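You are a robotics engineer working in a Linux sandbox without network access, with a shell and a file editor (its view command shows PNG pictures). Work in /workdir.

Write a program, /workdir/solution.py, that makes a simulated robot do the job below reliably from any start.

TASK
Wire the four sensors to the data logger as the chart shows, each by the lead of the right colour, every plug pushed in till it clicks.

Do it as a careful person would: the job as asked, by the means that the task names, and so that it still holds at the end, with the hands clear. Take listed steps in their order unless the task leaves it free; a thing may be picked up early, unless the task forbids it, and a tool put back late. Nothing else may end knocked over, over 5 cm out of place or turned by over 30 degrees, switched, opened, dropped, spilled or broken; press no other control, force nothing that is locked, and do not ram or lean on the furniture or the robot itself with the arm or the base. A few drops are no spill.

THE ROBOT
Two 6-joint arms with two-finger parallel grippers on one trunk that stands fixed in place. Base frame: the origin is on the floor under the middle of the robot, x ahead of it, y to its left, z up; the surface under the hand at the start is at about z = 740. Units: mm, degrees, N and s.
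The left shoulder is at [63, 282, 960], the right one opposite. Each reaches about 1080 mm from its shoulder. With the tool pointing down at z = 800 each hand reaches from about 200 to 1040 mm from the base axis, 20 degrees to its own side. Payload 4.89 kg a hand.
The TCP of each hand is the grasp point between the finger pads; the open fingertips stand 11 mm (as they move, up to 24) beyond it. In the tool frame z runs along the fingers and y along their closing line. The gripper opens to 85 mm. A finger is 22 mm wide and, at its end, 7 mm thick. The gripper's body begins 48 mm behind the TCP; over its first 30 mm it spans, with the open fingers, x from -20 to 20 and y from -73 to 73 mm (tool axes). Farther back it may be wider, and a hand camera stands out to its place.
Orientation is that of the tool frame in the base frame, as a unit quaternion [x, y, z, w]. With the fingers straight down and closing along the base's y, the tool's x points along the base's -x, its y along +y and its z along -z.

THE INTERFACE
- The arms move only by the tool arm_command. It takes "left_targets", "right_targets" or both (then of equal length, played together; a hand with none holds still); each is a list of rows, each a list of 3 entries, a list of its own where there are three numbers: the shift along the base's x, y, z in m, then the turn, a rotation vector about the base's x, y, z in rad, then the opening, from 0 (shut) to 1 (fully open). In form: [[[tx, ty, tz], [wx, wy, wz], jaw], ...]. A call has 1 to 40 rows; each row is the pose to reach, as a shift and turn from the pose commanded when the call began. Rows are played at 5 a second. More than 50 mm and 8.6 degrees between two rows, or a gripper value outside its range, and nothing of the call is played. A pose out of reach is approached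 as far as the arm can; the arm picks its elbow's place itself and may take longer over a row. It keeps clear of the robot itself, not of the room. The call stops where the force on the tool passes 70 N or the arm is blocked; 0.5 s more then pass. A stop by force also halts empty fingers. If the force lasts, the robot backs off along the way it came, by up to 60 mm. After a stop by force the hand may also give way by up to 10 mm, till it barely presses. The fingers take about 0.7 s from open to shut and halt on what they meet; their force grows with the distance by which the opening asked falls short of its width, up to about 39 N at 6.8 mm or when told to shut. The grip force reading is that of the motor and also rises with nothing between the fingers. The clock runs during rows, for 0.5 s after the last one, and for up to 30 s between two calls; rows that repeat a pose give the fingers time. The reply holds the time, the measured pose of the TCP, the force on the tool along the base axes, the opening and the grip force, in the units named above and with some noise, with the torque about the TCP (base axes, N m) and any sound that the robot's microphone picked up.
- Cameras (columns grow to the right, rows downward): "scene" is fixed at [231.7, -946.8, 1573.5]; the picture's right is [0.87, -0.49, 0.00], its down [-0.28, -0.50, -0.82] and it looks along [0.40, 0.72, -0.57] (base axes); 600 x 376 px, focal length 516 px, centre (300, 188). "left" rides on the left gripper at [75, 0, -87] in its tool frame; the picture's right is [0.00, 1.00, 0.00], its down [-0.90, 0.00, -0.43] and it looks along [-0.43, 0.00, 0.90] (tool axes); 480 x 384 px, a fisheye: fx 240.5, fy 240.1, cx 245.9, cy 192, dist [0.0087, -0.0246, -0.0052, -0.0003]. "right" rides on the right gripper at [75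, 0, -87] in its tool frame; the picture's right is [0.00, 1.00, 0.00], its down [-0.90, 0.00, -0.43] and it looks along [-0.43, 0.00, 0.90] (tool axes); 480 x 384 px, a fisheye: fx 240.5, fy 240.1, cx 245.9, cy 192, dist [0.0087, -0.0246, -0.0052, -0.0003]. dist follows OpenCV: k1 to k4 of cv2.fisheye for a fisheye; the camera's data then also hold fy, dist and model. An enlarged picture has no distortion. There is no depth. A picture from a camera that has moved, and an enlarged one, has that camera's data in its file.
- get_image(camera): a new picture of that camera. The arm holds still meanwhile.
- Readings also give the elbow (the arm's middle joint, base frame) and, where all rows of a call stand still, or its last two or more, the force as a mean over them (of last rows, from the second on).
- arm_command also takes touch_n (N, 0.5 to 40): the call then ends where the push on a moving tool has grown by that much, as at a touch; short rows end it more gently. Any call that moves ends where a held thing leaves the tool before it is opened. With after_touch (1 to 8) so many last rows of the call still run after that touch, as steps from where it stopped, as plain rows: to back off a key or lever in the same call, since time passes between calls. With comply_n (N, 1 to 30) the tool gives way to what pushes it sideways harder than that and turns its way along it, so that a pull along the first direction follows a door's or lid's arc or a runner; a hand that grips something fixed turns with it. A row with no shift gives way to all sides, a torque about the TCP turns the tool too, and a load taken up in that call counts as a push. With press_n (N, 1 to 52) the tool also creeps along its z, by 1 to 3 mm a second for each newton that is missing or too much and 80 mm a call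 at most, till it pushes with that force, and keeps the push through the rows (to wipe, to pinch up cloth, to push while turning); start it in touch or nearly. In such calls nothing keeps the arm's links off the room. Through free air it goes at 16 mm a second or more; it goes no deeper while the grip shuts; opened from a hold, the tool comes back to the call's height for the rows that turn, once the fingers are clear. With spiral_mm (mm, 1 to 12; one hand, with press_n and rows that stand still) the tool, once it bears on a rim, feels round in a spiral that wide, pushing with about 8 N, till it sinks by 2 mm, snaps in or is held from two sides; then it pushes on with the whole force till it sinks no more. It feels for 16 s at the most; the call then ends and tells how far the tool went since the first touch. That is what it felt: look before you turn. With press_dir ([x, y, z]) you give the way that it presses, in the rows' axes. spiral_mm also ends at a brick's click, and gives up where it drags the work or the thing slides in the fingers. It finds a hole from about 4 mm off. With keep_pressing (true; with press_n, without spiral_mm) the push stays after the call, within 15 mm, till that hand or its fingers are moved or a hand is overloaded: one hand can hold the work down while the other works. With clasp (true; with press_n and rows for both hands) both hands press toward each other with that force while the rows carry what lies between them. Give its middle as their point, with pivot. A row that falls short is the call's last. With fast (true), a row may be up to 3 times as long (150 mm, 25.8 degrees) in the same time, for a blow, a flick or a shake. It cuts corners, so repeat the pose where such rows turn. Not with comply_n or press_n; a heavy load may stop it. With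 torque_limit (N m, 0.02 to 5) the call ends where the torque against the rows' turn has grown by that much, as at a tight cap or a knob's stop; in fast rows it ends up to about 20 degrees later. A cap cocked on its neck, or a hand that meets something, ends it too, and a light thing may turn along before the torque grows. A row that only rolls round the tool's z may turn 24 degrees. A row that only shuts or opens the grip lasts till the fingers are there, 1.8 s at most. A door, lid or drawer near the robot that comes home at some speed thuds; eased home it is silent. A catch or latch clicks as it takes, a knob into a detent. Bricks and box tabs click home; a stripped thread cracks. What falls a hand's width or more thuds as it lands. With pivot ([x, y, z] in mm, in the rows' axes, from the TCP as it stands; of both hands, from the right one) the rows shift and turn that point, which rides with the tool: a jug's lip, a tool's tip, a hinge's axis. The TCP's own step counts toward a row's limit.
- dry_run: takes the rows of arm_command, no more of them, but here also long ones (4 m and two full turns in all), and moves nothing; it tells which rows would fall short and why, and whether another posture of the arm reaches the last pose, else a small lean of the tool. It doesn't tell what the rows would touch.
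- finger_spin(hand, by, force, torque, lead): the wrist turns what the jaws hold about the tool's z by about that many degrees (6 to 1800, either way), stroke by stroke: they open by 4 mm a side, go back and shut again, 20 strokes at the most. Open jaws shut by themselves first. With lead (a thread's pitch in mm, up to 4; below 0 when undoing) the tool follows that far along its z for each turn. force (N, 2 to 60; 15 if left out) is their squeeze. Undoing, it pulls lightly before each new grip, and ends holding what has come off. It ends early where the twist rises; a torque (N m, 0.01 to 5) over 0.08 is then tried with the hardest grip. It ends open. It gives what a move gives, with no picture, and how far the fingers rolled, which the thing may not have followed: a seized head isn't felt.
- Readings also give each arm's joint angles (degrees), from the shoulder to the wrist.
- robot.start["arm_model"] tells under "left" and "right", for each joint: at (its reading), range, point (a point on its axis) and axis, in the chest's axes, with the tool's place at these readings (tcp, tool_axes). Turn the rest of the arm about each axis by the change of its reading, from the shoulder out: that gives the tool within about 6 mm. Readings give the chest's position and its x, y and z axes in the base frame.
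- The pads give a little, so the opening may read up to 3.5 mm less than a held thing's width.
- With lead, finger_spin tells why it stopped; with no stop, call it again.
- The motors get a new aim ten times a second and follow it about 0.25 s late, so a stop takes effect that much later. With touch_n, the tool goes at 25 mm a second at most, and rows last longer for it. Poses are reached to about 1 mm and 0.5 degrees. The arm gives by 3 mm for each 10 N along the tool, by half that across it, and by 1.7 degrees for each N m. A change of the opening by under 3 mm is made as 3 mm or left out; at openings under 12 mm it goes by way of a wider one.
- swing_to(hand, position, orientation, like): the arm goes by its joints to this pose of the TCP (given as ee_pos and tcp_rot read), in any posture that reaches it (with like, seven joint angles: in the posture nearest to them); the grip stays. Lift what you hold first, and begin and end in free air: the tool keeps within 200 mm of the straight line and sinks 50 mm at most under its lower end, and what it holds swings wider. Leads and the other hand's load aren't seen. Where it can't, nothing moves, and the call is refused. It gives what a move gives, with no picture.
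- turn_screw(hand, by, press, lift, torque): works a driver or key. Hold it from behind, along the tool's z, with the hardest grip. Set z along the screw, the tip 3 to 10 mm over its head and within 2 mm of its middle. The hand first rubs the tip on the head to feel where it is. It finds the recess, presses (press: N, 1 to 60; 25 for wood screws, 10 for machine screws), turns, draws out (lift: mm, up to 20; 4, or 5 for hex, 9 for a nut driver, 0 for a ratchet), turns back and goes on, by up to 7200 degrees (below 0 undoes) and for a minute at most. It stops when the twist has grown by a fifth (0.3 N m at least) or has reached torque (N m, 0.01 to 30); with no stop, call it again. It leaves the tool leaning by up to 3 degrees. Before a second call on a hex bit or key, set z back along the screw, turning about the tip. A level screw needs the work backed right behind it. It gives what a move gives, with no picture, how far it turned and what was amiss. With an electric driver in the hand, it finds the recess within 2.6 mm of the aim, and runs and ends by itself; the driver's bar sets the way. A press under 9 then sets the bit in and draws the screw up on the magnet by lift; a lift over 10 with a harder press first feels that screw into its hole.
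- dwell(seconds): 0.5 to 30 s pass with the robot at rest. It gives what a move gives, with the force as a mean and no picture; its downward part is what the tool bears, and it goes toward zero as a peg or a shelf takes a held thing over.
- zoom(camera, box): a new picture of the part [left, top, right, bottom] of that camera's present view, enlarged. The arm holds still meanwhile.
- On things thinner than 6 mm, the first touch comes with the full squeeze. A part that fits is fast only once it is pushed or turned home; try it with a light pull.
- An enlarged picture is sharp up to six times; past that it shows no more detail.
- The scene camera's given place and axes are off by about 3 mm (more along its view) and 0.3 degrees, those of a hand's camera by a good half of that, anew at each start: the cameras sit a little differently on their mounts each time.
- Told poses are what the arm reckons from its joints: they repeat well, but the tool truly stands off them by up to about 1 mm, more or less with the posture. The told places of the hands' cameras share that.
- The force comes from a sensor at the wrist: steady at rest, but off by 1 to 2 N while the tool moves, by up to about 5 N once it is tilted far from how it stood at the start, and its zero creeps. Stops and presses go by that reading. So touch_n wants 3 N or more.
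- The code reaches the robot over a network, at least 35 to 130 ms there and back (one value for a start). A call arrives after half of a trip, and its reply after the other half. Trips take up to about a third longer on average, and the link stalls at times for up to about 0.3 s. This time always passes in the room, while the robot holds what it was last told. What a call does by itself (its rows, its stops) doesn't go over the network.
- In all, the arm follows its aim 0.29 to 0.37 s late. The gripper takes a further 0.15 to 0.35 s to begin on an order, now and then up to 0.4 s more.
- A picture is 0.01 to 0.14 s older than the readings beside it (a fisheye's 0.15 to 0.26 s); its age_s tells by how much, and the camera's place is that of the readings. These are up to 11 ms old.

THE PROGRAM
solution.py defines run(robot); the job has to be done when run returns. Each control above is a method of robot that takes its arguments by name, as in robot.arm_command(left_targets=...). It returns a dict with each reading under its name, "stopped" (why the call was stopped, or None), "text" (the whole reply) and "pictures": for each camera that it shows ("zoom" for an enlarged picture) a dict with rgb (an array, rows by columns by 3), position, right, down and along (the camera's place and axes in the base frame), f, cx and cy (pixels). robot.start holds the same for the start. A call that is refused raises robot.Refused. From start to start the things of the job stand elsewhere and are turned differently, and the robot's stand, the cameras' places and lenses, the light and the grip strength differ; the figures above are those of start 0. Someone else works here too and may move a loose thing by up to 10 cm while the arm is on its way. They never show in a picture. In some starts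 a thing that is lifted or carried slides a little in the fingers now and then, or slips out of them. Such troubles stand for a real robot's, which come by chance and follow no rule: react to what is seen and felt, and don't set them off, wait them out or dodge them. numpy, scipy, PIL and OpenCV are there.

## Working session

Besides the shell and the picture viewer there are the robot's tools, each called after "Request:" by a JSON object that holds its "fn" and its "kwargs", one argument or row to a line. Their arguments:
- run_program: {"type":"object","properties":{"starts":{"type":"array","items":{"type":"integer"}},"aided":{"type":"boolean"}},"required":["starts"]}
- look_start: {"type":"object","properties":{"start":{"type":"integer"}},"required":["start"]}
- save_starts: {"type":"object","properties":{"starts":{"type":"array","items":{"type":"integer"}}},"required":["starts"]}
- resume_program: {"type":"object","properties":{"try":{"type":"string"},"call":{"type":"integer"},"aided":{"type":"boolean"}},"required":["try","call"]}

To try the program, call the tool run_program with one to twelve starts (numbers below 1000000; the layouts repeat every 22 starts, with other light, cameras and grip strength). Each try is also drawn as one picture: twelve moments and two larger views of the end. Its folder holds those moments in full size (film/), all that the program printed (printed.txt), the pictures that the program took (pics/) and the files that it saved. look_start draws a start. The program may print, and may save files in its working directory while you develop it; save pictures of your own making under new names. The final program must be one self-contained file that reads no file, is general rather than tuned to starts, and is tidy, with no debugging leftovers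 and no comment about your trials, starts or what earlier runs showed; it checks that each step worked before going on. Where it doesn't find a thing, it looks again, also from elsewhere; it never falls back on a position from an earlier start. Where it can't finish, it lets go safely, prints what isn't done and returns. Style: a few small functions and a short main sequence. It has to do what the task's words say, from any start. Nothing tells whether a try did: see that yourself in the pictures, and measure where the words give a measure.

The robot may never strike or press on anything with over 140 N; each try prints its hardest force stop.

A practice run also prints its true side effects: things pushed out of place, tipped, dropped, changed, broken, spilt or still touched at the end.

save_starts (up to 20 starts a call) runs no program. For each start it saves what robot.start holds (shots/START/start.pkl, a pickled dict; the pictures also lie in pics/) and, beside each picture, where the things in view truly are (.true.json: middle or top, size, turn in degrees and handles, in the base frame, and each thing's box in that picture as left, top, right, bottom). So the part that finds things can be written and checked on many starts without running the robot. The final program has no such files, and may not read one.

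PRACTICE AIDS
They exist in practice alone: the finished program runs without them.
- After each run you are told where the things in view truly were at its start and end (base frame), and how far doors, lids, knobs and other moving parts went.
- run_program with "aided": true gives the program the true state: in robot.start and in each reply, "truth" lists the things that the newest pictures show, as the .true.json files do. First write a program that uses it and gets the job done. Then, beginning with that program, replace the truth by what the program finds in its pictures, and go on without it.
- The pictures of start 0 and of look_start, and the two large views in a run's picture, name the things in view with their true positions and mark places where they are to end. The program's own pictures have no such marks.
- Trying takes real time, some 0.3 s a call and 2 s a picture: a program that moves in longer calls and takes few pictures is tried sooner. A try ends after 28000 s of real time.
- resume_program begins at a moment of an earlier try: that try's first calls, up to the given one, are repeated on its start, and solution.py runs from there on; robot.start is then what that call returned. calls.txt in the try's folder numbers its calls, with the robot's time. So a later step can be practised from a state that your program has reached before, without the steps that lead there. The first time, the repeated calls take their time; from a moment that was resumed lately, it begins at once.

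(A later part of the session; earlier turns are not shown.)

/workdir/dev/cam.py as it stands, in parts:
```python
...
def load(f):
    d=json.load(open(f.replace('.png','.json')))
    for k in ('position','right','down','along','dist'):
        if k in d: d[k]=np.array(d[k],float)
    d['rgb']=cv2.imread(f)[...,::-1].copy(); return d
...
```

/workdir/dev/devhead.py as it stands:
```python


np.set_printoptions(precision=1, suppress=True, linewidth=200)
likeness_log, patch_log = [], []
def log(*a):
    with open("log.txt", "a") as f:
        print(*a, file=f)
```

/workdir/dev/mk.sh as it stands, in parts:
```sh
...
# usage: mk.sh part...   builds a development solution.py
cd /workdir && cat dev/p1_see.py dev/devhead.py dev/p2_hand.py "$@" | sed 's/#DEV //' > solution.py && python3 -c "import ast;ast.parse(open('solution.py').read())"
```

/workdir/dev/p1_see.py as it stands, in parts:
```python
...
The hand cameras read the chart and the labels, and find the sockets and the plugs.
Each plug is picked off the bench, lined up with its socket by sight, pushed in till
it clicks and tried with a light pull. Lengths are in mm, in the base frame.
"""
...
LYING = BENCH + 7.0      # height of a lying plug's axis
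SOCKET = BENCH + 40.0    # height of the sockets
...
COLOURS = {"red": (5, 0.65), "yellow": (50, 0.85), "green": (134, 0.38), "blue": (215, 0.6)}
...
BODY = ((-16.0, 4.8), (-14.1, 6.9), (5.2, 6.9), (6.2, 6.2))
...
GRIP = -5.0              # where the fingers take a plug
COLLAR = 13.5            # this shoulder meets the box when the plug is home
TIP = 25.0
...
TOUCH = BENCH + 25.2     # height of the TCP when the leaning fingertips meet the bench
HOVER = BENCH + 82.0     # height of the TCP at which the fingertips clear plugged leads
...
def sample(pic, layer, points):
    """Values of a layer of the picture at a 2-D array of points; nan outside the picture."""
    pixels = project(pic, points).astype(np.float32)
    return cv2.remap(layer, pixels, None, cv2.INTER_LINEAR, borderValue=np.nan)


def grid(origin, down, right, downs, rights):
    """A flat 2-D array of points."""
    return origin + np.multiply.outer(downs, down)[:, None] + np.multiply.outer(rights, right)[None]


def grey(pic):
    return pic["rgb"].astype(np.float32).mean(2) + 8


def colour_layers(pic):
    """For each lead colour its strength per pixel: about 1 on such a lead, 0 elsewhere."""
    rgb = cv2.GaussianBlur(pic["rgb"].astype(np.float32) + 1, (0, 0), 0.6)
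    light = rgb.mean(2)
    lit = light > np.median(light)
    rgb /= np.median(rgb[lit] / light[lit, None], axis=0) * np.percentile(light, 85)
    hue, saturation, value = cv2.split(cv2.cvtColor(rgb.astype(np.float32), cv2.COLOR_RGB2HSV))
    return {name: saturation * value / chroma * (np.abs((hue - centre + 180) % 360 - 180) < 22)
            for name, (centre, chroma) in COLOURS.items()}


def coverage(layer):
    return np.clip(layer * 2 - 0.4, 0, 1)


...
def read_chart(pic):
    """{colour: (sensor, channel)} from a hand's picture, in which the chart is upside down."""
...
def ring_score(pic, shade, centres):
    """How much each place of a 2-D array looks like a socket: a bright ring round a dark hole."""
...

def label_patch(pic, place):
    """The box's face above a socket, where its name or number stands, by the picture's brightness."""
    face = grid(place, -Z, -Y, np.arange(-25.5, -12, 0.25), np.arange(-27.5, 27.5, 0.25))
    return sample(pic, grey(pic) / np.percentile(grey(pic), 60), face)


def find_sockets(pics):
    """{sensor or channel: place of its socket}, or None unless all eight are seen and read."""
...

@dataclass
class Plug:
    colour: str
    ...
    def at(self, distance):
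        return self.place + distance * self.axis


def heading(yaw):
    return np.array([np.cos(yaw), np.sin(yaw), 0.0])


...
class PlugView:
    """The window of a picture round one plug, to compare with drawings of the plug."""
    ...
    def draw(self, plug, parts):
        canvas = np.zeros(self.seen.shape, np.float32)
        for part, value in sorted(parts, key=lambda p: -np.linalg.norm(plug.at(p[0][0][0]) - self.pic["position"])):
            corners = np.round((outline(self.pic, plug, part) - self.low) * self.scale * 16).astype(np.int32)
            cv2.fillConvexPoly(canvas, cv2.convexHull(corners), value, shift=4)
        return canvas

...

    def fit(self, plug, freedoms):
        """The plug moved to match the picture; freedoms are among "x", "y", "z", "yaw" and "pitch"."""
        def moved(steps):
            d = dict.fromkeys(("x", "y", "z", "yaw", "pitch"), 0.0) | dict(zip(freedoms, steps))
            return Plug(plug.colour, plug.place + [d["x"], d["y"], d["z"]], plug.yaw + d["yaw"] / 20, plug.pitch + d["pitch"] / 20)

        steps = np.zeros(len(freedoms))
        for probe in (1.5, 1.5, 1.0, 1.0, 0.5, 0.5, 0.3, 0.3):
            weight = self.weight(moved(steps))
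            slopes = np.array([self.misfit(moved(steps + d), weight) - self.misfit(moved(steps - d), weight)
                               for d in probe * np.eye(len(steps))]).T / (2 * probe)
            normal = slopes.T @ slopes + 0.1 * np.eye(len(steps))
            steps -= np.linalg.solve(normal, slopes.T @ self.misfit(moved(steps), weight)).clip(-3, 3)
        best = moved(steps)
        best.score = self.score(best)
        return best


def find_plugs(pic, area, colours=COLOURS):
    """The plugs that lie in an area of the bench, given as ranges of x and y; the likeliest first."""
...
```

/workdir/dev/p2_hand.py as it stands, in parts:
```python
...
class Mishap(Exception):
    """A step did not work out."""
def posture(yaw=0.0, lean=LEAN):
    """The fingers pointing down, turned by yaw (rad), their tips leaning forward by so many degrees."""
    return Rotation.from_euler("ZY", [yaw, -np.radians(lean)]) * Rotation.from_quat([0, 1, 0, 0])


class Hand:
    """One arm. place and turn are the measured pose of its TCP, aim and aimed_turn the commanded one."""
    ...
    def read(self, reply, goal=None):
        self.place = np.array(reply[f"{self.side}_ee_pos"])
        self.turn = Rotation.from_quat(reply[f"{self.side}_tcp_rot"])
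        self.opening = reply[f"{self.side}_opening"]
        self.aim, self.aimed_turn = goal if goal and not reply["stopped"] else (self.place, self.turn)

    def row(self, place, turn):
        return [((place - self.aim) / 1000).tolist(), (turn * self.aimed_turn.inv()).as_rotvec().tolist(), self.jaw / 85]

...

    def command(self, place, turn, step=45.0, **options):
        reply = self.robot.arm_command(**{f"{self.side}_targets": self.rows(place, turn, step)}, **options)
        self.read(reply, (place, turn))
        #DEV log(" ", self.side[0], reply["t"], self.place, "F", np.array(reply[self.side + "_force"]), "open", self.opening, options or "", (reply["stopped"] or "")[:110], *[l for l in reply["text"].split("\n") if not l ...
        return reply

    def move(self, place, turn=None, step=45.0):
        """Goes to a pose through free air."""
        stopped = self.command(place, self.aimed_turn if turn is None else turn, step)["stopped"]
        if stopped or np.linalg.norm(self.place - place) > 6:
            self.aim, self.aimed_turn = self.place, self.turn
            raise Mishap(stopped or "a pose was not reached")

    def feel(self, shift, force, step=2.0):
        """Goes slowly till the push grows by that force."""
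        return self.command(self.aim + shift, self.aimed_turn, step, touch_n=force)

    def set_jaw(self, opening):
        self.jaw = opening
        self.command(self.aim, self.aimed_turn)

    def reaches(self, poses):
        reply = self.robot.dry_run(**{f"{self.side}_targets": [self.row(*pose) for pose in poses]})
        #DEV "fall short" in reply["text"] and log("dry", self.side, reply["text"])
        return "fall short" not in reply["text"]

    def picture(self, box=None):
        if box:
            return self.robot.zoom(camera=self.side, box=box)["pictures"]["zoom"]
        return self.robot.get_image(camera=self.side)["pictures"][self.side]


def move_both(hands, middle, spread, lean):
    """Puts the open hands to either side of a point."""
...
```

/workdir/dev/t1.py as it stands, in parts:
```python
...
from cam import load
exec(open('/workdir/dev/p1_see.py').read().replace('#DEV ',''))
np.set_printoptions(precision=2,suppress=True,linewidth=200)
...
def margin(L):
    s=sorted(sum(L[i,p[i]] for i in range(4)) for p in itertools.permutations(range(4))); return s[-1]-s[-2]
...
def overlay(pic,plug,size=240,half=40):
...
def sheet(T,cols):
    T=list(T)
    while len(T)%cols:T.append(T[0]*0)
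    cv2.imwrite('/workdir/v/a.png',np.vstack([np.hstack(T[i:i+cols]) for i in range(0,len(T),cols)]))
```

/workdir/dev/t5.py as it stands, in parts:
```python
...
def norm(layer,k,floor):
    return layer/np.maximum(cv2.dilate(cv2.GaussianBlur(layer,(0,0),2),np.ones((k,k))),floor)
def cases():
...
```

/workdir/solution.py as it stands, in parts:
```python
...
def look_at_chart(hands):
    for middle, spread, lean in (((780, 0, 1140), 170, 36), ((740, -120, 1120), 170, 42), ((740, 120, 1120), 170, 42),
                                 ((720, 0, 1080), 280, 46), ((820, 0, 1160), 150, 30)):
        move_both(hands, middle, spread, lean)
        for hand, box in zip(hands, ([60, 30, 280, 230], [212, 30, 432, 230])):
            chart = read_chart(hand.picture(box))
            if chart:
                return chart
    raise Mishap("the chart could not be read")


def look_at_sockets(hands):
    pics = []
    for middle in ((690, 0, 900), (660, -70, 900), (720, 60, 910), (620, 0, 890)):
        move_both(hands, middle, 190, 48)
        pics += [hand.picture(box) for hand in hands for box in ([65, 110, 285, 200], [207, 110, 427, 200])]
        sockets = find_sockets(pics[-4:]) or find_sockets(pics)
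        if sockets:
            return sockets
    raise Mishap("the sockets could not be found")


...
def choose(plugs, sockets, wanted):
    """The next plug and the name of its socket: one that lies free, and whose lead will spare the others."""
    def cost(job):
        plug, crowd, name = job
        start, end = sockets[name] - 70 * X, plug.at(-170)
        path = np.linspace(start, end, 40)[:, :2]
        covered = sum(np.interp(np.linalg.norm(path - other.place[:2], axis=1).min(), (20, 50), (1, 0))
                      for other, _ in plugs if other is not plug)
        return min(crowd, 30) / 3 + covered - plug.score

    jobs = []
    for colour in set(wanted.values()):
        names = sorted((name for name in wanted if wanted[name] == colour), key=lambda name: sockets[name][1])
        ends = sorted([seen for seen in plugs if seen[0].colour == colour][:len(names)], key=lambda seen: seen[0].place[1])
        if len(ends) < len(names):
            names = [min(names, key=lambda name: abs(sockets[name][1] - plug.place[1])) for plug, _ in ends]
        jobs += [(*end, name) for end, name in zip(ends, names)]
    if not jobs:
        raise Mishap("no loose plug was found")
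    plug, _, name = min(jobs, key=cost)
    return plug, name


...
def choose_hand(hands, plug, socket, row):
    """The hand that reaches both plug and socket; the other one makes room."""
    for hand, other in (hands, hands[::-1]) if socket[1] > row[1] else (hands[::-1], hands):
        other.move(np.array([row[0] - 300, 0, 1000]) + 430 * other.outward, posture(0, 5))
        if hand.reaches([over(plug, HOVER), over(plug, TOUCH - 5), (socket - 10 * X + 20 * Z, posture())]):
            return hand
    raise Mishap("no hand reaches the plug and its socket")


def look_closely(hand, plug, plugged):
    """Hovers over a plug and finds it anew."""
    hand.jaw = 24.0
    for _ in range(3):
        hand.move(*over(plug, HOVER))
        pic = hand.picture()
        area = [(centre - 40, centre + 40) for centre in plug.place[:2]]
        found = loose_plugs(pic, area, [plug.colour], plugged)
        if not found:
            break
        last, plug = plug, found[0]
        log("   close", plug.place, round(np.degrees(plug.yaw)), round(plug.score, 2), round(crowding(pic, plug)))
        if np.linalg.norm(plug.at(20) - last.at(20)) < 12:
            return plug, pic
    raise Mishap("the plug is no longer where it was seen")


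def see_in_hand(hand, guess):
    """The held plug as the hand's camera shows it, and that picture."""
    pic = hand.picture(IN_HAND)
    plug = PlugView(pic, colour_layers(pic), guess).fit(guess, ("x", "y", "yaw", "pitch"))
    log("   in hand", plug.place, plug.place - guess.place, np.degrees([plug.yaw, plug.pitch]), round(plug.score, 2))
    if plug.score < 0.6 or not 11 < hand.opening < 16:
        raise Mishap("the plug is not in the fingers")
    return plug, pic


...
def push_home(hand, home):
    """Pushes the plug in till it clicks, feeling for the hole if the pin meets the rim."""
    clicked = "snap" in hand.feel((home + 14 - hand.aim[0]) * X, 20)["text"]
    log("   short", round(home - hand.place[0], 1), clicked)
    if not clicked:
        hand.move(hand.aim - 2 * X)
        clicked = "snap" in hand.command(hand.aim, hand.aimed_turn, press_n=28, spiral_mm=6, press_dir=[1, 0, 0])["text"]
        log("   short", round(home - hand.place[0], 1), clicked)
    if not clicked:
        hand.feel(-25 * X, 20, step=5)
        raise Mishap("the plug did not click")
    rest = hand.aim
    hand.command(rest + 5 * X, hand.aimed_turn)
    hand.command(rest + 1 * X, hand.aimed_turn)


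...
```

```bash
cd /workdir/dev && cat > t6.py <<'E'
from t5 import *
T=[]
for f,col,first,v in cases():
    p=load(f); R=np.array([p['right'],p['down'],p['along']])
    lay=colour_layers(p); lay[col]=norm(lay[col],25,.4)
    if first: g=Plug(col,np.array(v[:3]),np.radians(v[6]))
    else:
        a=R.T@ax; g=Plug(col,p['position']+R.T@rel,np.arctan2(a[1],a[0]),np.arcsin(a[2]))
    vw=PlugView(p,lay,g); q=vw.fit(g,('x','y','yaw','pitch'))
    if first: rel=R@(q.place-p['position']); ax=R@q.axis
    if col in('green','red'): print(f.split('/')[-3][-1],col[0],int(first),round(np.degrees(q.pitch),1),round(q.score,2),end=' | ')
    if abs(np.degrees(q.pitch))>2.2: T.append(overlay(p,q,260))
sheet(T,3)
E
python3 t6.py; grep -h "short" ../runs/009_start[12]/log.txt | tr '\n' ' '
```

```text
0 g 1 0.6 0.84 | 0 g 0 0.3 0.84 | 0 r 1 1.4 0.78 | 0 r 0 0.6 0.79 | 0 r 1 0.9 0.77 | 0 r 0 0.2 0.81 | 0 g 1 -6.5 0.66 | 0 g 1 -0.8 0.7 | 0 g 0 -1.5 0.66 | 1 r 1 -0.3 0.79 | 1 r 0 -0.4 0.8 | 1 r 1 0.1 0.73 | 1 r 0 -0.6 0.81 | 1 g 1 -0.4 0.83 | 1 g 0 -0.9 0.83 | 1 g 1 -0.7 0.83 | 1 g 0 2.0 0.84 | 2 g 1 1.2 0.86 | 2 g 0 1.6 0.87 | 2 r 1 1.9 0.78 | 2 r 0 1.0 0.82 | 2 g 1 1.9 0.83 | 2 g 0 1.6 0.85 | 2 r 1 1.6 0.77 | 2 r 0 1.0 0.82 | 3 g 1 -1.6 0.81 | 3 g 0 -2.1 0.81 | 3 g 1 -2.1 0.81 | 3 g 0 -2.1 0.81 | 3 r 1 -1.8 0.8 | 3 r 0 0.6 0.79 | 3 g 1 -1.9 0.81 | 3 g 0 -2.9 0.81 | 3 g 1 -2.2 0.81 | 3 g 0 -1.9 0.82 | 3 g 1 -1.5 0.8 | 3 g 0 -2.6 0.8 | 3 r 1 -1.6 0.76 | 3 r 1 -1.8 0.78 | 3 r 0 -1.6 0.8 |    short 1.6 True    short 1.6 True    short -0.3 True    short -0.4 True    short 0.1 True    short 0.6 True    short 1.0 True    short 0.5 True    short 0.9 True    short 1.3 True    short 0.4 True    short 1.1 True    short 1.3 True    short 1.0 True    short 0.5 True    short 2.0 True 
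```

View /workdir/v/a.png

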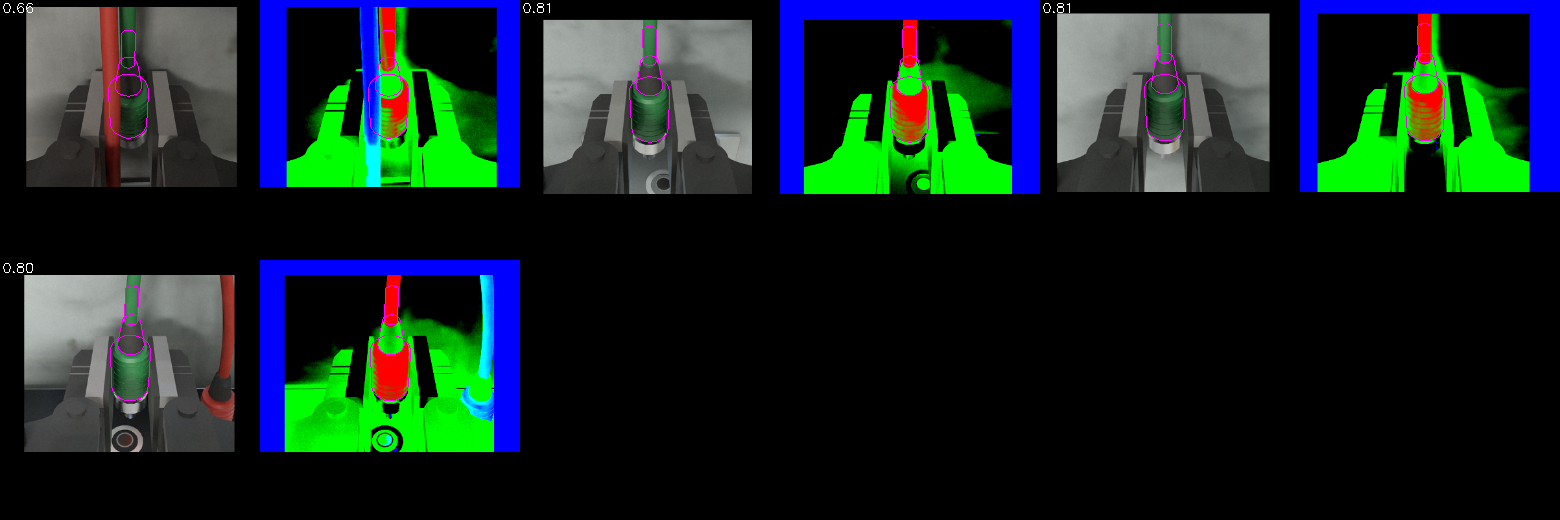

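```bash
cd /workdir/dev && cat > t7.py <<'E'
from t5 import *
def socks(d):
    txt=open(d+'/log.txt').read()
    return {k:np.array([float(x),float(y),780]) for k,x,y in re.findall(r"'(\w+)': array\(\[\s*([-\d.]+)\s*,\s*([-\d.]+)\s*,\s*780",txt)[:8]}
col={'GPS':'green','2':'green','LEAN':'red','1':'red','LAMBDA':'yellow','4':'yellow','BEACON':'blue','3':'blue'}
if __name__=='__main__':
  T=[]
  for d in sorted(glob.glob('/workdir/runs/009_*')):
    S=socks(d); row=np.median(list(S.values()),0)
    for h in('left','right'):
        p=load(sorted(glob.glob(d+f'/pics/*_{h}.png'))[-1]); lay={c:norm(l,7,.4) for c,l in colour_layers(p).items()}; s=''
        for k,v in S.items():
            if (v[1]>row[1])==(h=='left'):
                g=Plug(col[k],np.array([row[0]-COLLAR,v[1],780]),0.); q=PlugView(p,lay,g).fit(g,('x','y'))
                s+=f' {k}:{(q.place-g.place)[:2]} {q.score:.2f}'; T.append(overlay(p,q,200))
        print(d[-1],h,s)
  sheet(T,4)
E
python3 t7.py; cat > t8.py <<'E'
from t5 import *
import json
raw=colour_layers
for name,fn in (('raw',lambda l:l),('7,.4',lambda l:norm(l,7,.4)),('5,.5',lambda l:l/np.maximum(cv2.dilate(l,np.ones((5,5))),.5)),('5,.4',lambda l:l/np.maximum(cv2.dilate(l,np.ones((5,5))),.4)),('9,.5',lambda l:l/np.maximum(cv2.dilate(l,np.ones((9,9))),.5))):
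  import t1; t1.colour_layers=lambda p:{c:fn(l) for c,l in raw(p).items()}
  E=[];F=[]
  for d in sorted(glob.glob('/workdir/runs/007_*')):
    n=int(d[-2:])%22; T={}
    for f in glob.glob(f'/workdir/shots/{n}/pics/*.true.json'):
        for t in json.load(open(f))['things']:
            if 'plug' in t['name']: T[tuple(t['centre'])]=t
    for h in('left','right'):
        p=load(sorted(glob.glob(d+f'/pics/*{h}.png'))[-1]); y=p['position'][1]
        for q in find_plugs(p,((450,870),(y-300,y+300))):
            c=min(T,key=lambda c:np.linalg.norm(c-q.place)); e=q.place-c
            ey=(np.degrees(q.yaw)-T[c]['yaw']-90+180)%360-180
            if np.linalg.norm(e)<10 and abs(ey)<20: E.append(q.score)
            else: F.append(q.score)
  p=load('/workdir/runs/009_start0/pics/193_left.png')
  print(name,len(E),np.percentile(E,[0,3,10,50,90]),np.sort(F)[-8:],[(q.place[:2],round(q.score,2)) for q in find_plugs(p,((450,870),(0,400)),['green'])])
E
python3 t8.py
```

```text
0 left  2:[0.95 3.82] 0.70 1:[1.19 5.  ] 0.21 LEAN:[0.64 0.13] 0.01 GPS:[0.87 0.14] 0.72
0 right  3:[2.57 0.61] 0.63 4:[2.21 1.04] 0.67 LAMBDA:[ 1.78 -0.6 ] 0.71 BEACON:[ 1.78 -1.45] 0.68
1 left  1:[-2.12 -2.76] 0.62 2:[-2.74  2.28] 0.62 GPS:[-2.43 -2.19] 0.68 LEAN:[-2.61 -2.76] 0.63
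1 right  4:[-0.36 -0.63] 0.63 3:[-0.02 -0.63] 0.64 LAMBDA:[-0.58 -0.8 ] 0.70 BEACON:[-0.69 -1.67] 0.71
2 left  1:[-0.32 -2.62] 0.67 2:[-0.37 -2.74] 0.66 LEAN:[-0.79 -0.9 ] 0.70 GPS:[-0.75  0.51] 0.71
2 right  3:[ 0.4  -0.11] 0.61 4:[0.15 0.2 ] 0.65 BEACON:[ 0.25 -0.45] 0.68 LAMBDA:[ 0.06 -0.17] 0.71
3 left  1:[-0.39  0.26] 0.67 2:[ 0.79 -0.35] 0.65 LEAN:[0.02 0.97] 0.71 GPS:[-0.5   2.33] 0.70
3 right  3:[1.1  3.12] 0.61 4:[ 1.07 -4.05] 0.65 BEACON:[ 0.54 -0.65] 0.68 LAMBDA:[0.52 0.11] 0.70
raw 117 [0.6  0.61 0.62 0.7  0.76] [0.32 0.39 0.5 ] []
7,.4 117 [0.47 0.53 0.55 0.64 0.74] [0.37 0.38 0.38 0.38 0.4  0.4  0.41 0.42] [(array([835.97, 185.78]), np.float64(0.62))]
5,.5 117 [0.54 0.58 0.6  0.69 0.77] [0.34 0.34 0.37 0.38 0.4  0.41 0.41 0.41] [(array([836.42, 185.05]), np.float64(0.59))]
5,.4 117 [0.54 0.58 0.6  0.68 0.77] [0.33 0.37 0.38 0.38 0.39 0.4  0.41 0.42] [(array([836.02, 185.74]), np.float64(0.61)), (array([841.53, 312.64]), np.float64(0.19))]
9,.5 117 [0.6  0.63 0.65 0.72 0.79] [0.32 0.34 0.34 0.34 0.38 0.41 0.42 0.45] [(array([836.42, 185.02]), np.float64(0.59))]
```

View /workdir/v/a.png

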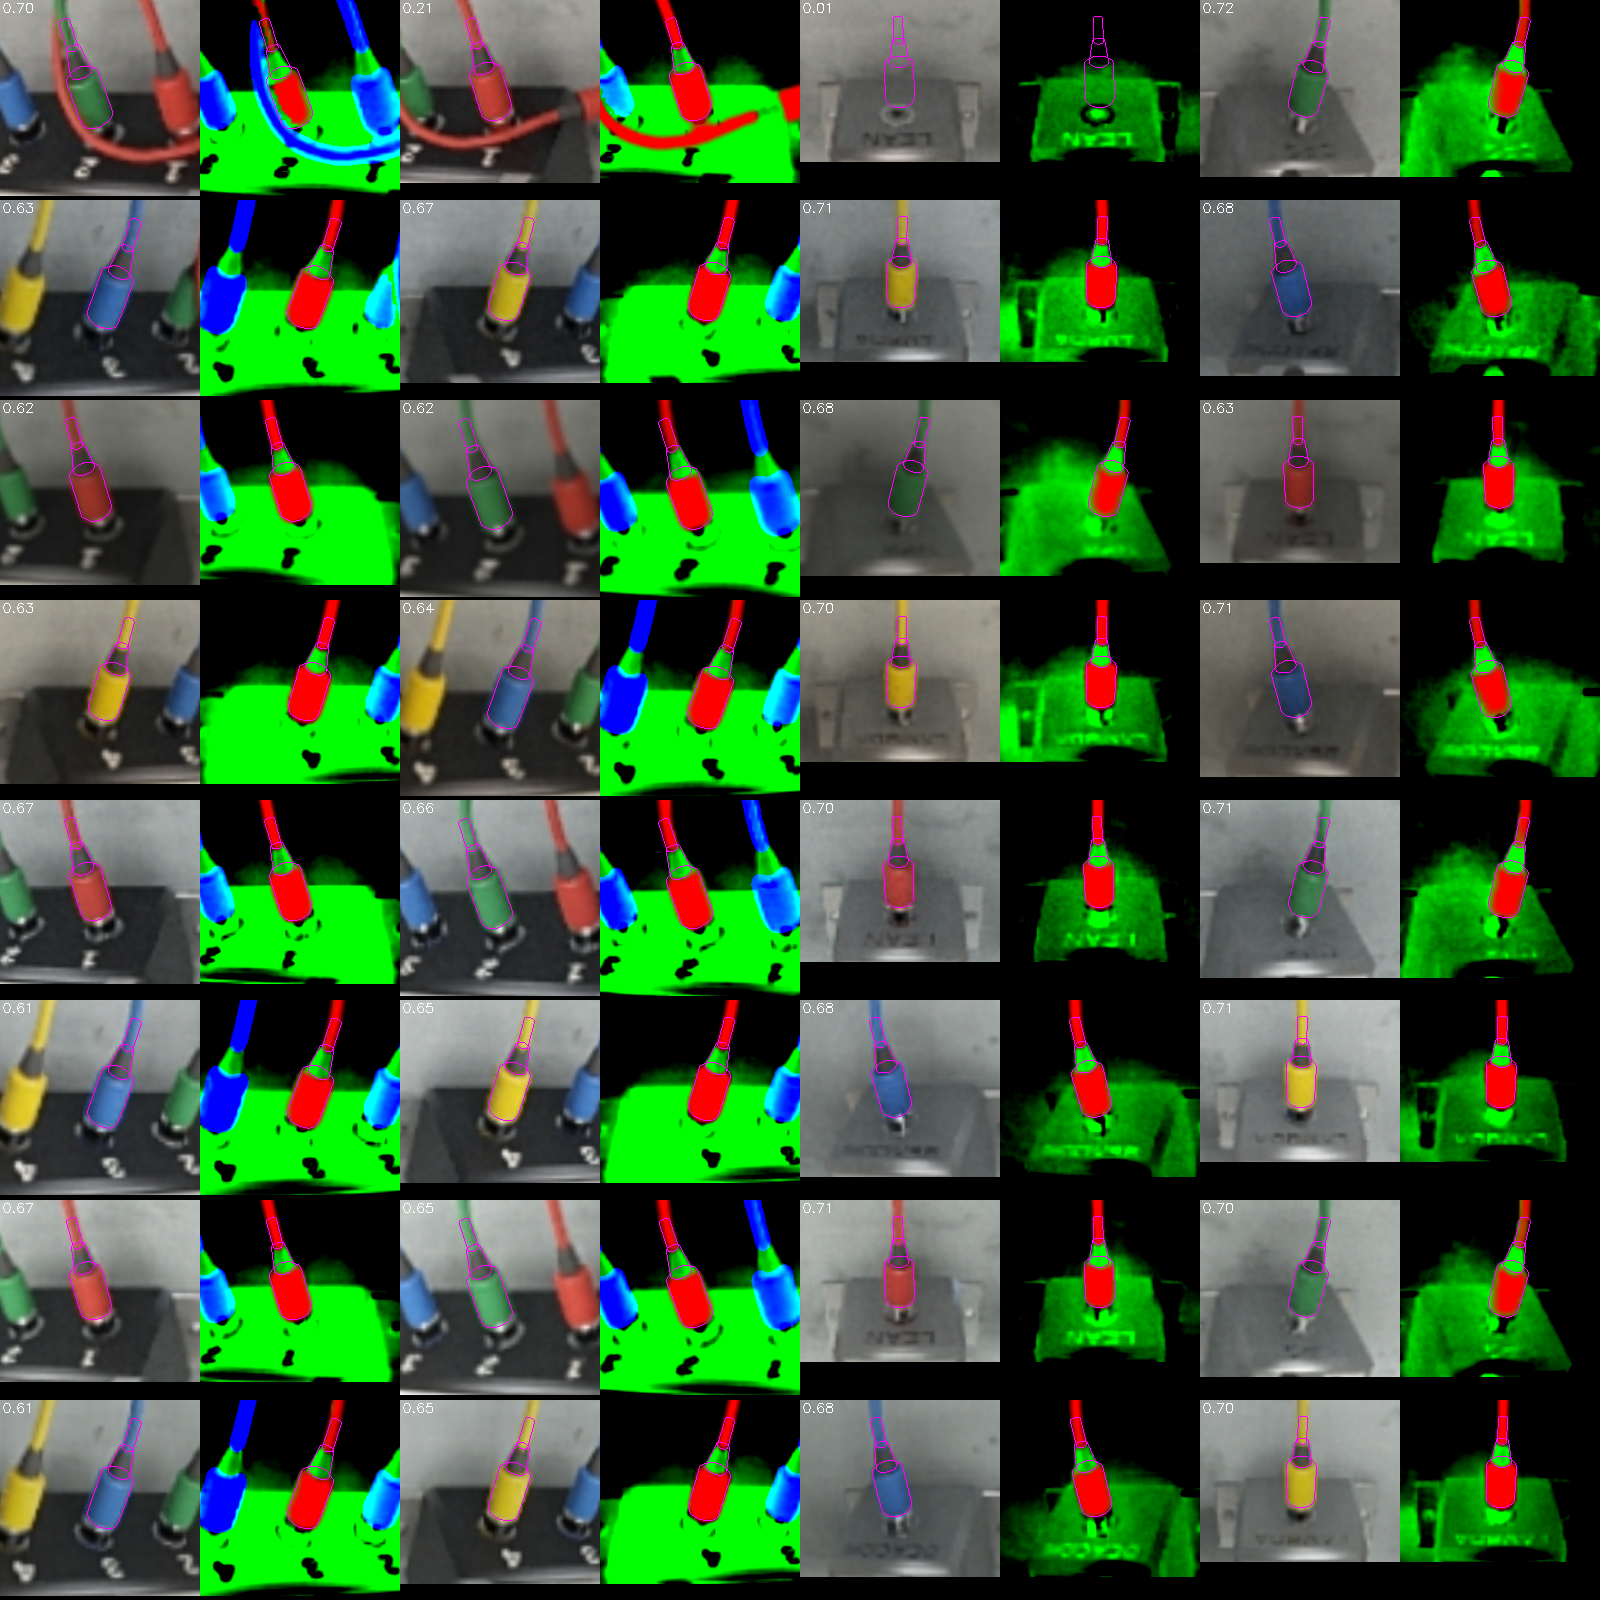

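```bash
cd /workdir && python3 - <<'E'
s=open('dev/p1_see.py').read()
s=s.replace('''    return {name: saturation * value / chroma * (np.abs((hue - centre + 180) % 360 - 180) < 22)
            for name, (centre, chroma) in COLOURS.items()}
''','''    window = np.ones((int(pic["f"] / 60) * 2 + 1,) * 2)
    layers = {}
    for name, (centre, chroma) in COLOURS.items():
        strength = saturation * value / chroma * (np.abs((hue - centre + 180) % 360 - 180) < 22)
        layers[name] = strength / np.maximum(cv2.dilate(strength, window), 0.45)
    return layers
''')
s=s.replace('''    def fit(self, plug, freedoms):''','''    def shows(self, plug):
        """Whether the plug's body is seen there, whatever lies beside it."""
        body = self.draw(plug, [(BODY, 1)]) * self.open
        return (self.seen * body).sum() > 0.55 * body.sum()

    def fit(self, plug, freedoms):''')
s=s.replace('''def label_patch(''','''def close_ring(pic, guess):
    """The place of a socket in a close picture."""
    near = grid(guess, X, Y, np.arange(-10, 10, 0.25), np.arange(-9, 9, 0.2))
    score = ndimage.gaussian_filter(ring_score(pic, np.log(cv2.GaussianBlur(grey(pic), (0, 0), 1.5)), near), 1.5)
    #DEV log("   ring", near.reshape(-1, 3)[score.argmax()] - guess, round(score.max(), 2))
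    return near.reshape(-1, 3)[score.argmax()]


def label_patch(''')
s=s.replace("pushed in till\nit clicks and tried with a light pull.","pushed in till\nit clicks.").replace("lined up with its socket by sight, pushed in","lined up with its socket by sight and pushed in")
s=s.replace('@dataclass\nclass Plug','@dataclass(eq=False)\nclass Plug')
open('dev/p1_see.py','w').write(s)
s=open('dev/p2_hand.py').read()
s=s.replace('''    def move(self, place, turn=None, step=45.0):
        """Goes to a pose through free air."""
        stopped = self.command(place, self.aimed_turn if turn is None else turn, step)["stopped"]
        if stopped or np.linalg.norm(self.place - place) > 6:
            self.aim, self.aimed_turn = self.place, self.turn
            raise Mishap(stopped or "a pose was not reached")
''','''    def move(self, place, turn=None, **options):
        """Goes to a pose through free air."""
        stopped = self.command(place, turn, **options)["stopped"]
        if stopped or np.linalg.norm(self.place - place) > 6:
            self.aim, self.aimed_turn = self.place, self.turn
            raise Mishap(stopped or "a pose was not reached")

    def carry(self, place, turn=None):
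        """Moves a lead, and stops before a snagged cord pulls hard."""
        self.move(place, turn, step=10.0, touch_n=6)
''')
s=s.replace('''    def command(self, place, turn, step=45.0, **options):
''','''    def command(self, place, turn=None, step=45.0, **options):
        turn = self.aimed_turn if turn is None else turn
''')
s=s.replace("self.command(self.aim + shift, self.aimed_turn, step, touch_n=force)","self.command(self.aim + shift, step=step, touch_n=force)")
s=s.replace("self.command(self.aim, self.aimed_turn)\n","self.command(self.aim)\n")
s=s.replace('''    def reaches(''','''    def at_height(self, height):
        return np.append(self.aim[:2], height)

    def reaches(''')
open('dev/p2_hand.py','w').write(s)
E
cat > dev/p3_act.py <<'E'


# ---------------------------------------------------------------- looking round

@dataclass(eq=False)
class Socket:
    name: str
    colour: str          # of the lead that belongs in it
    place: np.ndarray
    seat: tuple = None   # once a plug has clicked in: the hand that did it, and where its TCP stood
    tries: int = 0


def look_at_chart(hands):
    for middle, spread, lean in (((780, 0, 1140), 170, 36), ((740, -120, 1120), 170, 42), ((740, 120, 1120), 170, 42),
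                                 ((720, 0, 1080), 280, 46), ((820, 0, 1160), 150, 30)):
        move_both(hands, middle, spread, lean)
        for hand, box in zip(hands, ([60, 30, 280, 230], [212, 30, 432, 230])):
            chart = read_chart(hand.picture(box))
            if chart:
                return chart
    raise Mishap("the chart could not be read")


def look_at_sockets(hands, chart):
    """The eight sockets, from left to right."""
    pics = []
    for middle in ((690, 0, 900), (660, -70, 900), (720, 60, 910), (620, 0, 890)):
        move_both(hands, middle, 190, 48)
        pics += [hand.picture(box) for hand in hands for box in ([65, 110, 285, 200], [207, 110, 427, 200])]
        places = find_sockets(pics[-4:]) or find_sockets(pics)
        if places:
            sockets = [Socket(name, colour, places[name]) for colour, names in chart.items() for name in names]
            return sorted(sockets, key=lambda socket: -socket.place[1])
    raise Mishap("the sockets could not be found")


def middle_of(sockets):
    return np.median([socket.place for socket in sockets], axis=0)


def loose_plugs(pic, area, colours, sockets, least_score=0.42):
    """The plugs that lie on the bench, without those that only seem to from their sockets."""
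    eye = pic["position"]
    seeming = [eye + (socket.place - COLLAR * X - eye) * (eye[2] - LYING) / (eye[2] - SOCKET)
               for socket in sockets if socket.seat]
    return [plug for plug in find_plugs(pic, area, colours)
            if plug.score > least_score and all(np.linalg.norm(plug.place - place) > 18 for place in seeming)]


def crowding(pic, layers, plug):
    """How many square mm of cord and other plugs lie where the fingers would come down round a plug."""
    across = np.arange(-21.0, 21.5)
    spots = grid(plug.at(GRIP) - 3 * Z, plug.axis, heading(plug.yaw + np.pi / 2), np.arange(-13.0, 16.0), across)
    return sum(np.nansum(sample(pic, coverage(layer), spots) * (np.abs(across) > 12 if colour == plug.colour else 1))
               for colour, layer in layers.items())


def survey(hands, sockets):
    """{loose plug: its crowding} for the colours still wanted, the likeliest plugs first."""
    middle = middle_of(sockets)
    colours = {socket.colour for socket in sockets if not socket.seat}
    for shift, spread, least_score in (((-165, 0, 170), 190, 0.46), ((-100, 50, 130), 150, 0.42),
                                       ((-250, -50, 170), 170, 0.42), ((-130, 0, 170), 340, 0.35),
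                                       ((-110, -50, 120), 150, 0.3)):
        move_both(hands, middle + shift, spread, 5)
        seen = []
        for hand in hands:
            pic = hand.picture()
            area = ((middle[0] - 400, middle[0] + 20), (hand.place[1] - 330, hand.place[1] + 330))
            seen += [(plug, crowding(pic, colour_layers(pic), plug), abs(plug.place[1] - hand.place[1]))
                     for plug in loose_plugs(pic, area, colours, sockets, least_score)]
        plugs = {}
        for plug, crowd, _ in sorted(seen, key=lambda entry: entry[2] / 2000 - entry[0].score):
            if all(other.colour != plug.colour or np.linalg.norm(other.place - plug.place) > 25 for other in plugs):
                plugs[plug] = crowd
        #DEV for plug, crowd in plugs.items(): log("   seen", plug.colour, plug.place, round(np.degrees(plug.yaw)), round(plug.score, 2), round(crowd))
        if plugs:
            return plugs
    raise Mishap("no loose plug was found")


def choose(plugs, sockets):
    """The next plug and its socket: one that lies free, and whose cord will spare the other plugs."""
    def cost(job):
        plug, socket = job
        cord = np.linspace(socket.place - 70 * X, plug.at(-170), 40)[:, :2]
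        covered = sum(np.interp(np.linalg.norm(cord - other.place[:2], axis=1).min(), (20, 50), (1, 0))
                      for other in plugs if other is not plug)
        #DEV if SPITE: return -covered - min(plugs[plug], 30) + 2 * socket.tries
        return min(plugs[plug], 30) / 3 + covered + socket.tries - plug.score

    jobs = []
    for colour in COLOURS:
        empty = [socket for socket in sockets if socket.colour == colour and not socket.seat]
        ends = [plug for plug in plugs if plug.colour == colour][:len(empty)]
        if len(ends) == 2:
            jobs += zip(sorted(ends, key=lambda plug: -plug.place[1]), empty)
        elif ends:
            jobs.append((ends[0], min(empty, key=lambda socket: abs(socket.place[1] - ends[0].place[1]))))
    return min(jobs, key=cost)


# ---------------------------------------------------------------- taking a plug

def grip_yaw(plug):
    """The hand's yaw for a plug; one that points at the robot is taken the other way round."""
    yaw = (plug.yaw + np.pi) % (2 * np.pi) - np.pi
    return yaw if abs(yaw) < 1.8 else yaw - np.copysign(np.pi, yaw)


def over(plug, height):
    """The hand's pose over a plug."""
    return np.append((plug.at(GRIP) - 3.5 * heading(grip_yaw(plug)))[:2], height), posture(grip_yaw(plug))


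def has_room(plug, face):
    """Whether the gripper clears the boxes when it takes the plug."""
    return over(plug, TOUCH)[0][0] + 60 * abs(np.sin(plug.yaw)) + 20 < face


def make_way(hand, sockets):
    hand.move(np.array([middle_of(sockets)[0] - 300, 0, 1000]) + 430 * hand.outward, posture(0, 5))


def choose_hand(hands, plug, socket, sockets):
    """The hand that reaches the plug and its socket, or else the plug alone; the other one makes way."""
    needs = [over(plug, HOVER), over(plug, TOUCH - 5), (socket.place - 10 * X + 20 * Z, posture())]
    order = hands if socket in sockets[:4] else hands[::-1]
    for poses in (needs, needs[:2]):
        for hand, other in (order, order[::-1]):
            make_way(other, sockets)
            if hand.reaches(poses):
                return hand, poses is needs
    raise Mishap("no hand reaches the plug")


def look_closely(hand, plug, sockets):
    """Hovers over a plug and finds it anew."""
    hand.jaw = OPEN
    for _ in range(3):
        place, turn = over(plug, HOVER)
        hand.move(np.minimum(place, [middle_of(sockets)[0] - 55, np.inf, np.inf]), turn)
        pic = hand.picture()
        found = loose_plugs(pic, [(centre - 40, centre + 40) for centre in plug.place[:2]], [plug.colour], sockets)
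        if not found:
            break
        last, plug = plug, found[0]
        #DEV log("   close", plug.place, round(np.degrees(plug.yaw)), round(plug.score, 2), round(crowding(pic, colour_layers(pic), plug)))
        if np.linalg.norm(plug.at(20) - last.at(20)) < 12:
            return plug, pic
    raise Mishap("the plug is no longer where it was seen")


def reach_down(hand, plug):
    """Lowers the open fingers round a plug till they touch. Gives their height above the bench."""
    hand.move(*over(plug, HOVER))
    hand.feel((TOUCH - 6 - HOVER) * Z, 5, step=3.0)
    #DEV log("   touch", round(hand.place[2] - TOUCH, 1))
    return hand.place[2] - TOUCH


def let_go(hand):
    hand.set_jaw(OPEN)
    hand.command(hand.at_height(HOVER + 20))


def see_in_hand(hand, guess, freedoms):
    """The held plug as the hand's camera shows it, and that picture."""
    pic = hand.picture([181, 170, 311, 300])
    view = PlugView(pic, colour_layers(pic), guess)
    plug = view.fit(guess, freedoms)
    hidden = 1 - view.open[view.draw(plug, [(BODY, 1)]) > 0].mean()
    #DEV log("   in hand", plug.place, plug.place - guess.place, np.degrees([plug.yaw, plug.pitch]), round(plug.score, 2), round(hidden, 2))
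    if plug.score < 0.55 or hidden > 0.1 or not 11 < hand.opening < 15.5:
        raise Mishap("the fingers do not hold the plug alone")
    return plug, pic


def pick(hand, plug):
    """Grips a lying plug. Gives a function that tells where it should be from then on."""
    if reach_down(hand, plug) > 2.5:
        raise Mishap("the fingers came down on something")
    hand.move(hand.aim + 1.3 * Z)
    hand.set_jaw(0.0)
    plug, _ = see_in_hand(hand, plug, ("x", "y", "yaw"))
    place, axis = hand.turn.inv().apply([plug.place - hand.place, plug.axis])

    def held():
        x, y, z = hand.turn.apply(axis)
        return Plug(plug.colour, hand.place + hand.turn.apply(place), np.arctan2(y, x), np.arcsin(z))
    return held


def put_back(hand, pose):
    """Lays down what the hand may still hold, at the pose at which it was taken."""
    if hand.opening > 2:
        hand.command(hand.at_height(HOVER), step=10.0, touch_n=10)
        hand.command(np.append(pose[0][:2], HOVER), pose[1], step=10.0, touch_n=10)
        hand.feel((pose[0][2] - hand.aim[2]) * Z, 5, step=4.0)


# ---------------------------------------------------------------- freeing a plug

def cord_grips(pic, layers, plug):
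    """Stretches of the cord behind a plug, each as a plug that would be gripped there."""
    point, yaw = plug.at(-27) - 3 * Z, plug.yaw
    for _ in range(7):
        yaws = yaw + np.radians([0, -5, 5, -10, 10, -16, 16, -24, 24, -32, 32])
        rays = np.array([point - np.outer(np.arange(4, 24), heading(way)) for way in yaws])
        yaw = yaws[np.nan_to_num(sample(pic, coverage(layers[plug.colour]), rays)).sum(1).argmax()]
        point = point - 14 * heading(yaw)
        yield Plug(plug.colour, point - GRIP * heading(yaw) + 3 * Z, yaw)


def free_spot(pic, layers, near, face):
    """A place on the bench that is clear of cords, plugs and boxes."""
    places = grid(near - 3 * Z, X, Y, np.arange(-160, 100, 2.0), np.arange(-160, 160, 2.0))
    taken = np.nan_to_num(sample(pic, coverage(sum(layers.values())), places)) > 0.3
    room = np.minimum(ndimage.distance_transform_edt(~taken, 2.0), 45)
    outside = np.abs(places[..., 0] - np.clip(places[..., 0], face - 250, face - 110))
    return places.reshape(-1, 3)[np.argmin(np.linalg.norm(places - near, axis=2) / 5 + outside - room)]


def pull_clear(hand, pic, plug, near, face, variant):
    """Draws a plug that can't be taken where it lies to a free spot, by its cord or its upper half."""
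    layers = colour_layers(pic)
    cords = [grip for grip in cord_grips(pic, layers, plug) if crowding(pic, layers, grip) < 5]
    grips = [grip for grip in (*cords[:1], plug, *cords[2::2]) if has_room(grip, face)]
    if not grips:
        raise Mishap("there is no room to take the lead")
    grip = grips[variant % len(grips)]
    spot = free_spot(pic, layers, near, face) - np.linalg.norm(plug.place - grip.place) * X
    #DEV log("PULL", "body" if grip is plug else "cord", grip.place, round(np.degrees(grip.yaw)), "to", spot)
    height = reach_down(hand, grip)
    if height > (6.5 if grip is plug else 2.5):
        raise Mishap("the fingers came down on something")
    low = TOUCH + (max(height + 0.8, 4.6) if grip is plug else height + 0.6)
    hand.move(hand.at_height(low))
    hand.set_jaw(0.0)
    hand.carry(hand.at_height(low + 2) - min(40, max(hand.aim[0] - face + 280, 0)) * grip.axis)
    reversal = (grip_yaw(grip) - grip.yaw + np.pi - 0.01 * np.sign(np.sin(grip.yaw)) * -1) % (2 * np.pi) - np.pi
    hand.carry(np.append(spot[:2], low + 12), posture(np.clip(reversal, -1.7, 1.7)))
    hand.feel(-11 * Z, 5, step=3.0)


# ---------------------------------------------------------------- plugging in

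def line_up(hand, held, socket):
    """Brings the pin of the held plug before the socket."""
    hand.carry(hand.at_height(HOVER))
    offset = (posture() * hand.turn.inv()).apply(hand.place - held().at(TIP))
    hand.carry(np.append((socket.place - 20 * X + offset)[:2], HOVER), posture())
    for _ in range(3):
        hand.move(socket.place - 20 * X + offset, step=15.0)
        plug, pic = see_in_hand(hand, held(), ("x", "y", "yaw", "pitch"))
        if np.linalg.norm(plug.place - held().place) > 1.5 or abs(plug.pitch) > np.radians(6):
            raise Mishap("the plug has slid in the fingers")
        last, socket.place = socket.place, close_ring(pic, socket.place)
        if abs(socket.place[1] - last[1]) < 2.5:
            break
    hand.move(socket.place - 7 * X + offset)


def push_home(hand):
    """Pushes the plug in till it clicks, feeling for the hole if the pin meets the rim."""
    before = hand.aim
    clicked = "snap" in hand.feel(33 * X, 20)["text"]
    #DEV log("   went", round(hand.place[0] - before[0], 1), clicked, (hand.place - before)[1:])
    if not clicked:
        hand.command(hand.aim - 2 * X)
        clicked = "snap" in hand.command(hand.aim, press_n=28, spiral_mm=6, press_dir=[1, 0, 0])["text"]
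        #DEV log("   went", round(hand.place[0] - before[0], 1), clicked, (hand.place - before)[1:])
    if not clicked:
        hand.feel((before[0] - 10 - hand.aim[0]) * X, 25, step=5.0)
        raise Mishap("the plug did not click")
    press(hand, 5)


def press(hand, depth):
    """Presses the held plug against its stop and eases off."""
    hand.command(hand.aim + depth * X, step=2.0)
    hand.command(hand.aim - 4 * X)


def connect(hands, plug, socket, sockets):
    """Puts one plug into its socket, or else moves it to where it can be taken."""
    face = middle_of(sockets)[0]
    hand, reaches_socket = choose_hand(hands, plug, socket, sockets)
    plug, pic = look_closely(hand, plug, sockets)
    socket.tries += 1
    try:
        free = crowding(pic, colour_layers(pic), plug) < 5 and has_room(plug, face) and np.cos(plug.yaw) > -0.2
        if not (free and reaches_socket) or socket.tries % 3 == 0:
            near = plug.place if reaches_socket else plug.place + 100 * np.sign(socket.place - plug.place) * Y
            return pull_clear(hand, pic, plug, near, face, socket.tries - 1)
        held = pick(hand, plug)
        taken_at = hand.aim, hand.aimed_turn
        try:
            line_up(hand, held, socket)
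            push_home(hand)
        except Mishap:
            put_back(hand, taken_at)
            raise
        socket.seat = hand, hand.place
    finally:
        let_go(hand)


def press_again(hands, socket, sockets):
    hand, place = socket.seat
    make_way(hands[hand is hands[0]], sockets)
    hand.jaw = OPEN
    hand.move(np.append(place[:2] - [3, 0], HOVER + 20), posture())
    if not hand.feel((place[2] - hand.aim[2]) * Z, 8, step=4.0)["stopped"]:
        hand.set_jaw(0.0)
        hand.feel(20 * X, 20)
        press(hand, 5)
    let_go(hand)


def inspect(hands, sockets):
    """Whether all plugs are home. One that has crept out is pressed in, and an empty socket is noted."""
    middle = middle_of(sockets)
    move_both(hands, middle + (-90, 0, 150), 190, 10)
    crept = []
    for hand, half in zip(hands, (sockets[:4], sockets[4:])):
        pic, depths = hand.picture(), {}
        layers = colour_layers(pic)
        for socket in half:
            guess = Plug(socket.colour, np.array([middle[0] - COLLAR, socket.place[1], SOCKET]), 0.0)
            view = PlugView(pic, layers, guess)
            plug = view.fit(guess, ("x", "y"))
            #DEV log("   seated", socket.name, plug.place - guess.place, round(plug.score, 2), view.shows(plug))
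            if view.shows(plug) and np.linalg.norm(plug.place - guess.place) < 13:
                depths[socket] = plug.place[0]
            else:
                socket.seat = None
        crept += [socket for socket in depths if depths[socket] < np.median(list(depths.values())) - 1.8]
    for socket in crept:
        #DEV log("PRESS AGAIN", socket.name)
        press_again(hands, socket, sockets)
    return not crept and all(socket.seat for socket in sockets)


def run(robot):
    hands = [Hand(robot, "left"), Hand(robot, "right")]
    try:
        sockets = look_at_sockets(hands, look_at_chart(hands))
    except Mishap as mishap:
        return print(f"Nothing is wired: {mishap}.")
    #DEV log({s.name: s.place for s in sockets}, [s.colour for s in sockets])
    for _ in range(26):
        try:
            if not all(socket.seat for socket in sockets):
                plug, socket = choose(survey(hands, sockets), sockets)
                #DEV log("JOB", plug.colour, plug.place, socket.name)
                connect(hands, plug, socket, sockets)
            elif inspect(hands, sockets):
                break
        except (Mishap, robot.Refused) as mishap:
            #DEV log("MISHAP", mishap)
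            print(f"Trying again: {mishap}"[:90])
    move_both(hands, middle_of(sockets) + (-220, 0, 220), 250, 5)
    missing = [socket.name for socket in sockets if not socket.seat]
    print(f"Not wired: {', '.join(missing)}." if missing else "All eight plugs are in.")
E
sed -i 's/^HOVER = \(.*\)$/HOVER = \1\nOPEN = 24.0              # the opening at which the fingers come down round a plug/' dev/p1_see.py
echo "SPITE = False" >> dev/devhead.py
cd dev && python3 - <<'E'
from t1 import *
for d in sorted(glob.glob('/workdir/runs/007_*')+glob.glob('/workdir/runs/009_*')):
    Z_=sorted(glob.glob(d+'/pics/*zoom.png'))
    for f in Z_[:2 if '007' in d else 1]:
        likeness_log.clear(); r=read_chart(load(f))
        print(d[-2:],r and ' '.join(c[0]+s[:3]+n for c,(s,n) in r.items()),[(round(float(margin(L)),2),round(float(L.max(1).min()),2)) for L in likeness_log])
E
```

```text
22 gGPS2 rLEA1 yLAM4 bBEA3 [(1.0, 0.78), (0.56, 0.6)]
22 gGPS2 rLEA1 yLAM4 bBEA3 [(1.01, 0.78), (0.58, 0.6)]
23 gGPS2 rLEA1 yLAM4 bBEA3 [(0.96, 0.77), (0.54, 0.64)]
23 gGPS2 rLEA1 yLAM4 bBEA3 [(0.99, 0.77), (0.55, 0.62)]
24 gGPS2 rLEA1 yLAM4 bBEA3 [(1.0, 0.78), (0.54, 0.59)]
24 gGPS2 rLEA1 yLAM4 bBEA3 [(0.96, 0.77), (0.49, 0.59)]
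25 gGPS2 rLEA1 yLAM4 bBEA3 [(1.02, 0.8), (0.55, 0.59)]
25 gGPS2 rLEA1 yLAM4 bBEA3 [(1.0, 0.78), (0.55, 0.57)]
26 None []
26 None []
27 gGPS2 rLEA1 yLAM4 bBEA3 [(1.0, 0.78), (0.53, 0.6)]
27 gGPS2 rLEA1 yLAM4 bBEA3 [(0.96, 0.75), (0.53, 0.62)]
28 gGPS2 rLEA1 yLAM4 bBEA3 [(0.99, 0.77), (0.52, 0.63)]
28 gGPS2 rLEA1 yLAM4 bBEA3 [(0.99, 0.79), (0.58, 0.6)]
29 None []
29 gGPS2 rLEA1 yLAM4 bBEA3 [(0.94, 0.76), (0.54, 0.61)]
30 None []
30 gGPS2 rLEA1 yLAM4 bBEA3 [(0.97, 0.69), (0.55, 0.64)]
31 gGPS2 rLEA1 yLAM4 bBEA3 [(1.01, 0.77), (0.52, 0.65)]
31 None []
32 gGPS2 rLEA1 yLAM4 bBEA3 [(1.0, 0.78), (0.55, 0.61)]
32 gGPS2 rLEA1 yLAM4 bBEA3 [(0.93, 0.74), (0.51, 0.59)]
t0 gGPS2 rLEA1 yLAM4 bBEA3 [(1.01, 0.8), (0.55, 0.62)]
t1 gGPS2 rLEA1 yLAM4 bBEA3 [(0.99, 0.77), (0.52, 0.63)]
t2 gGPS2 rLEA1 yLAM4 bBEA3 [(1.0, 0.77), (0.53, 0.55)]
t3 gGPS2 rLEA1 yLAM4 bBEA3 [(0.95, 0.74), (0.59, 0.59)]
```

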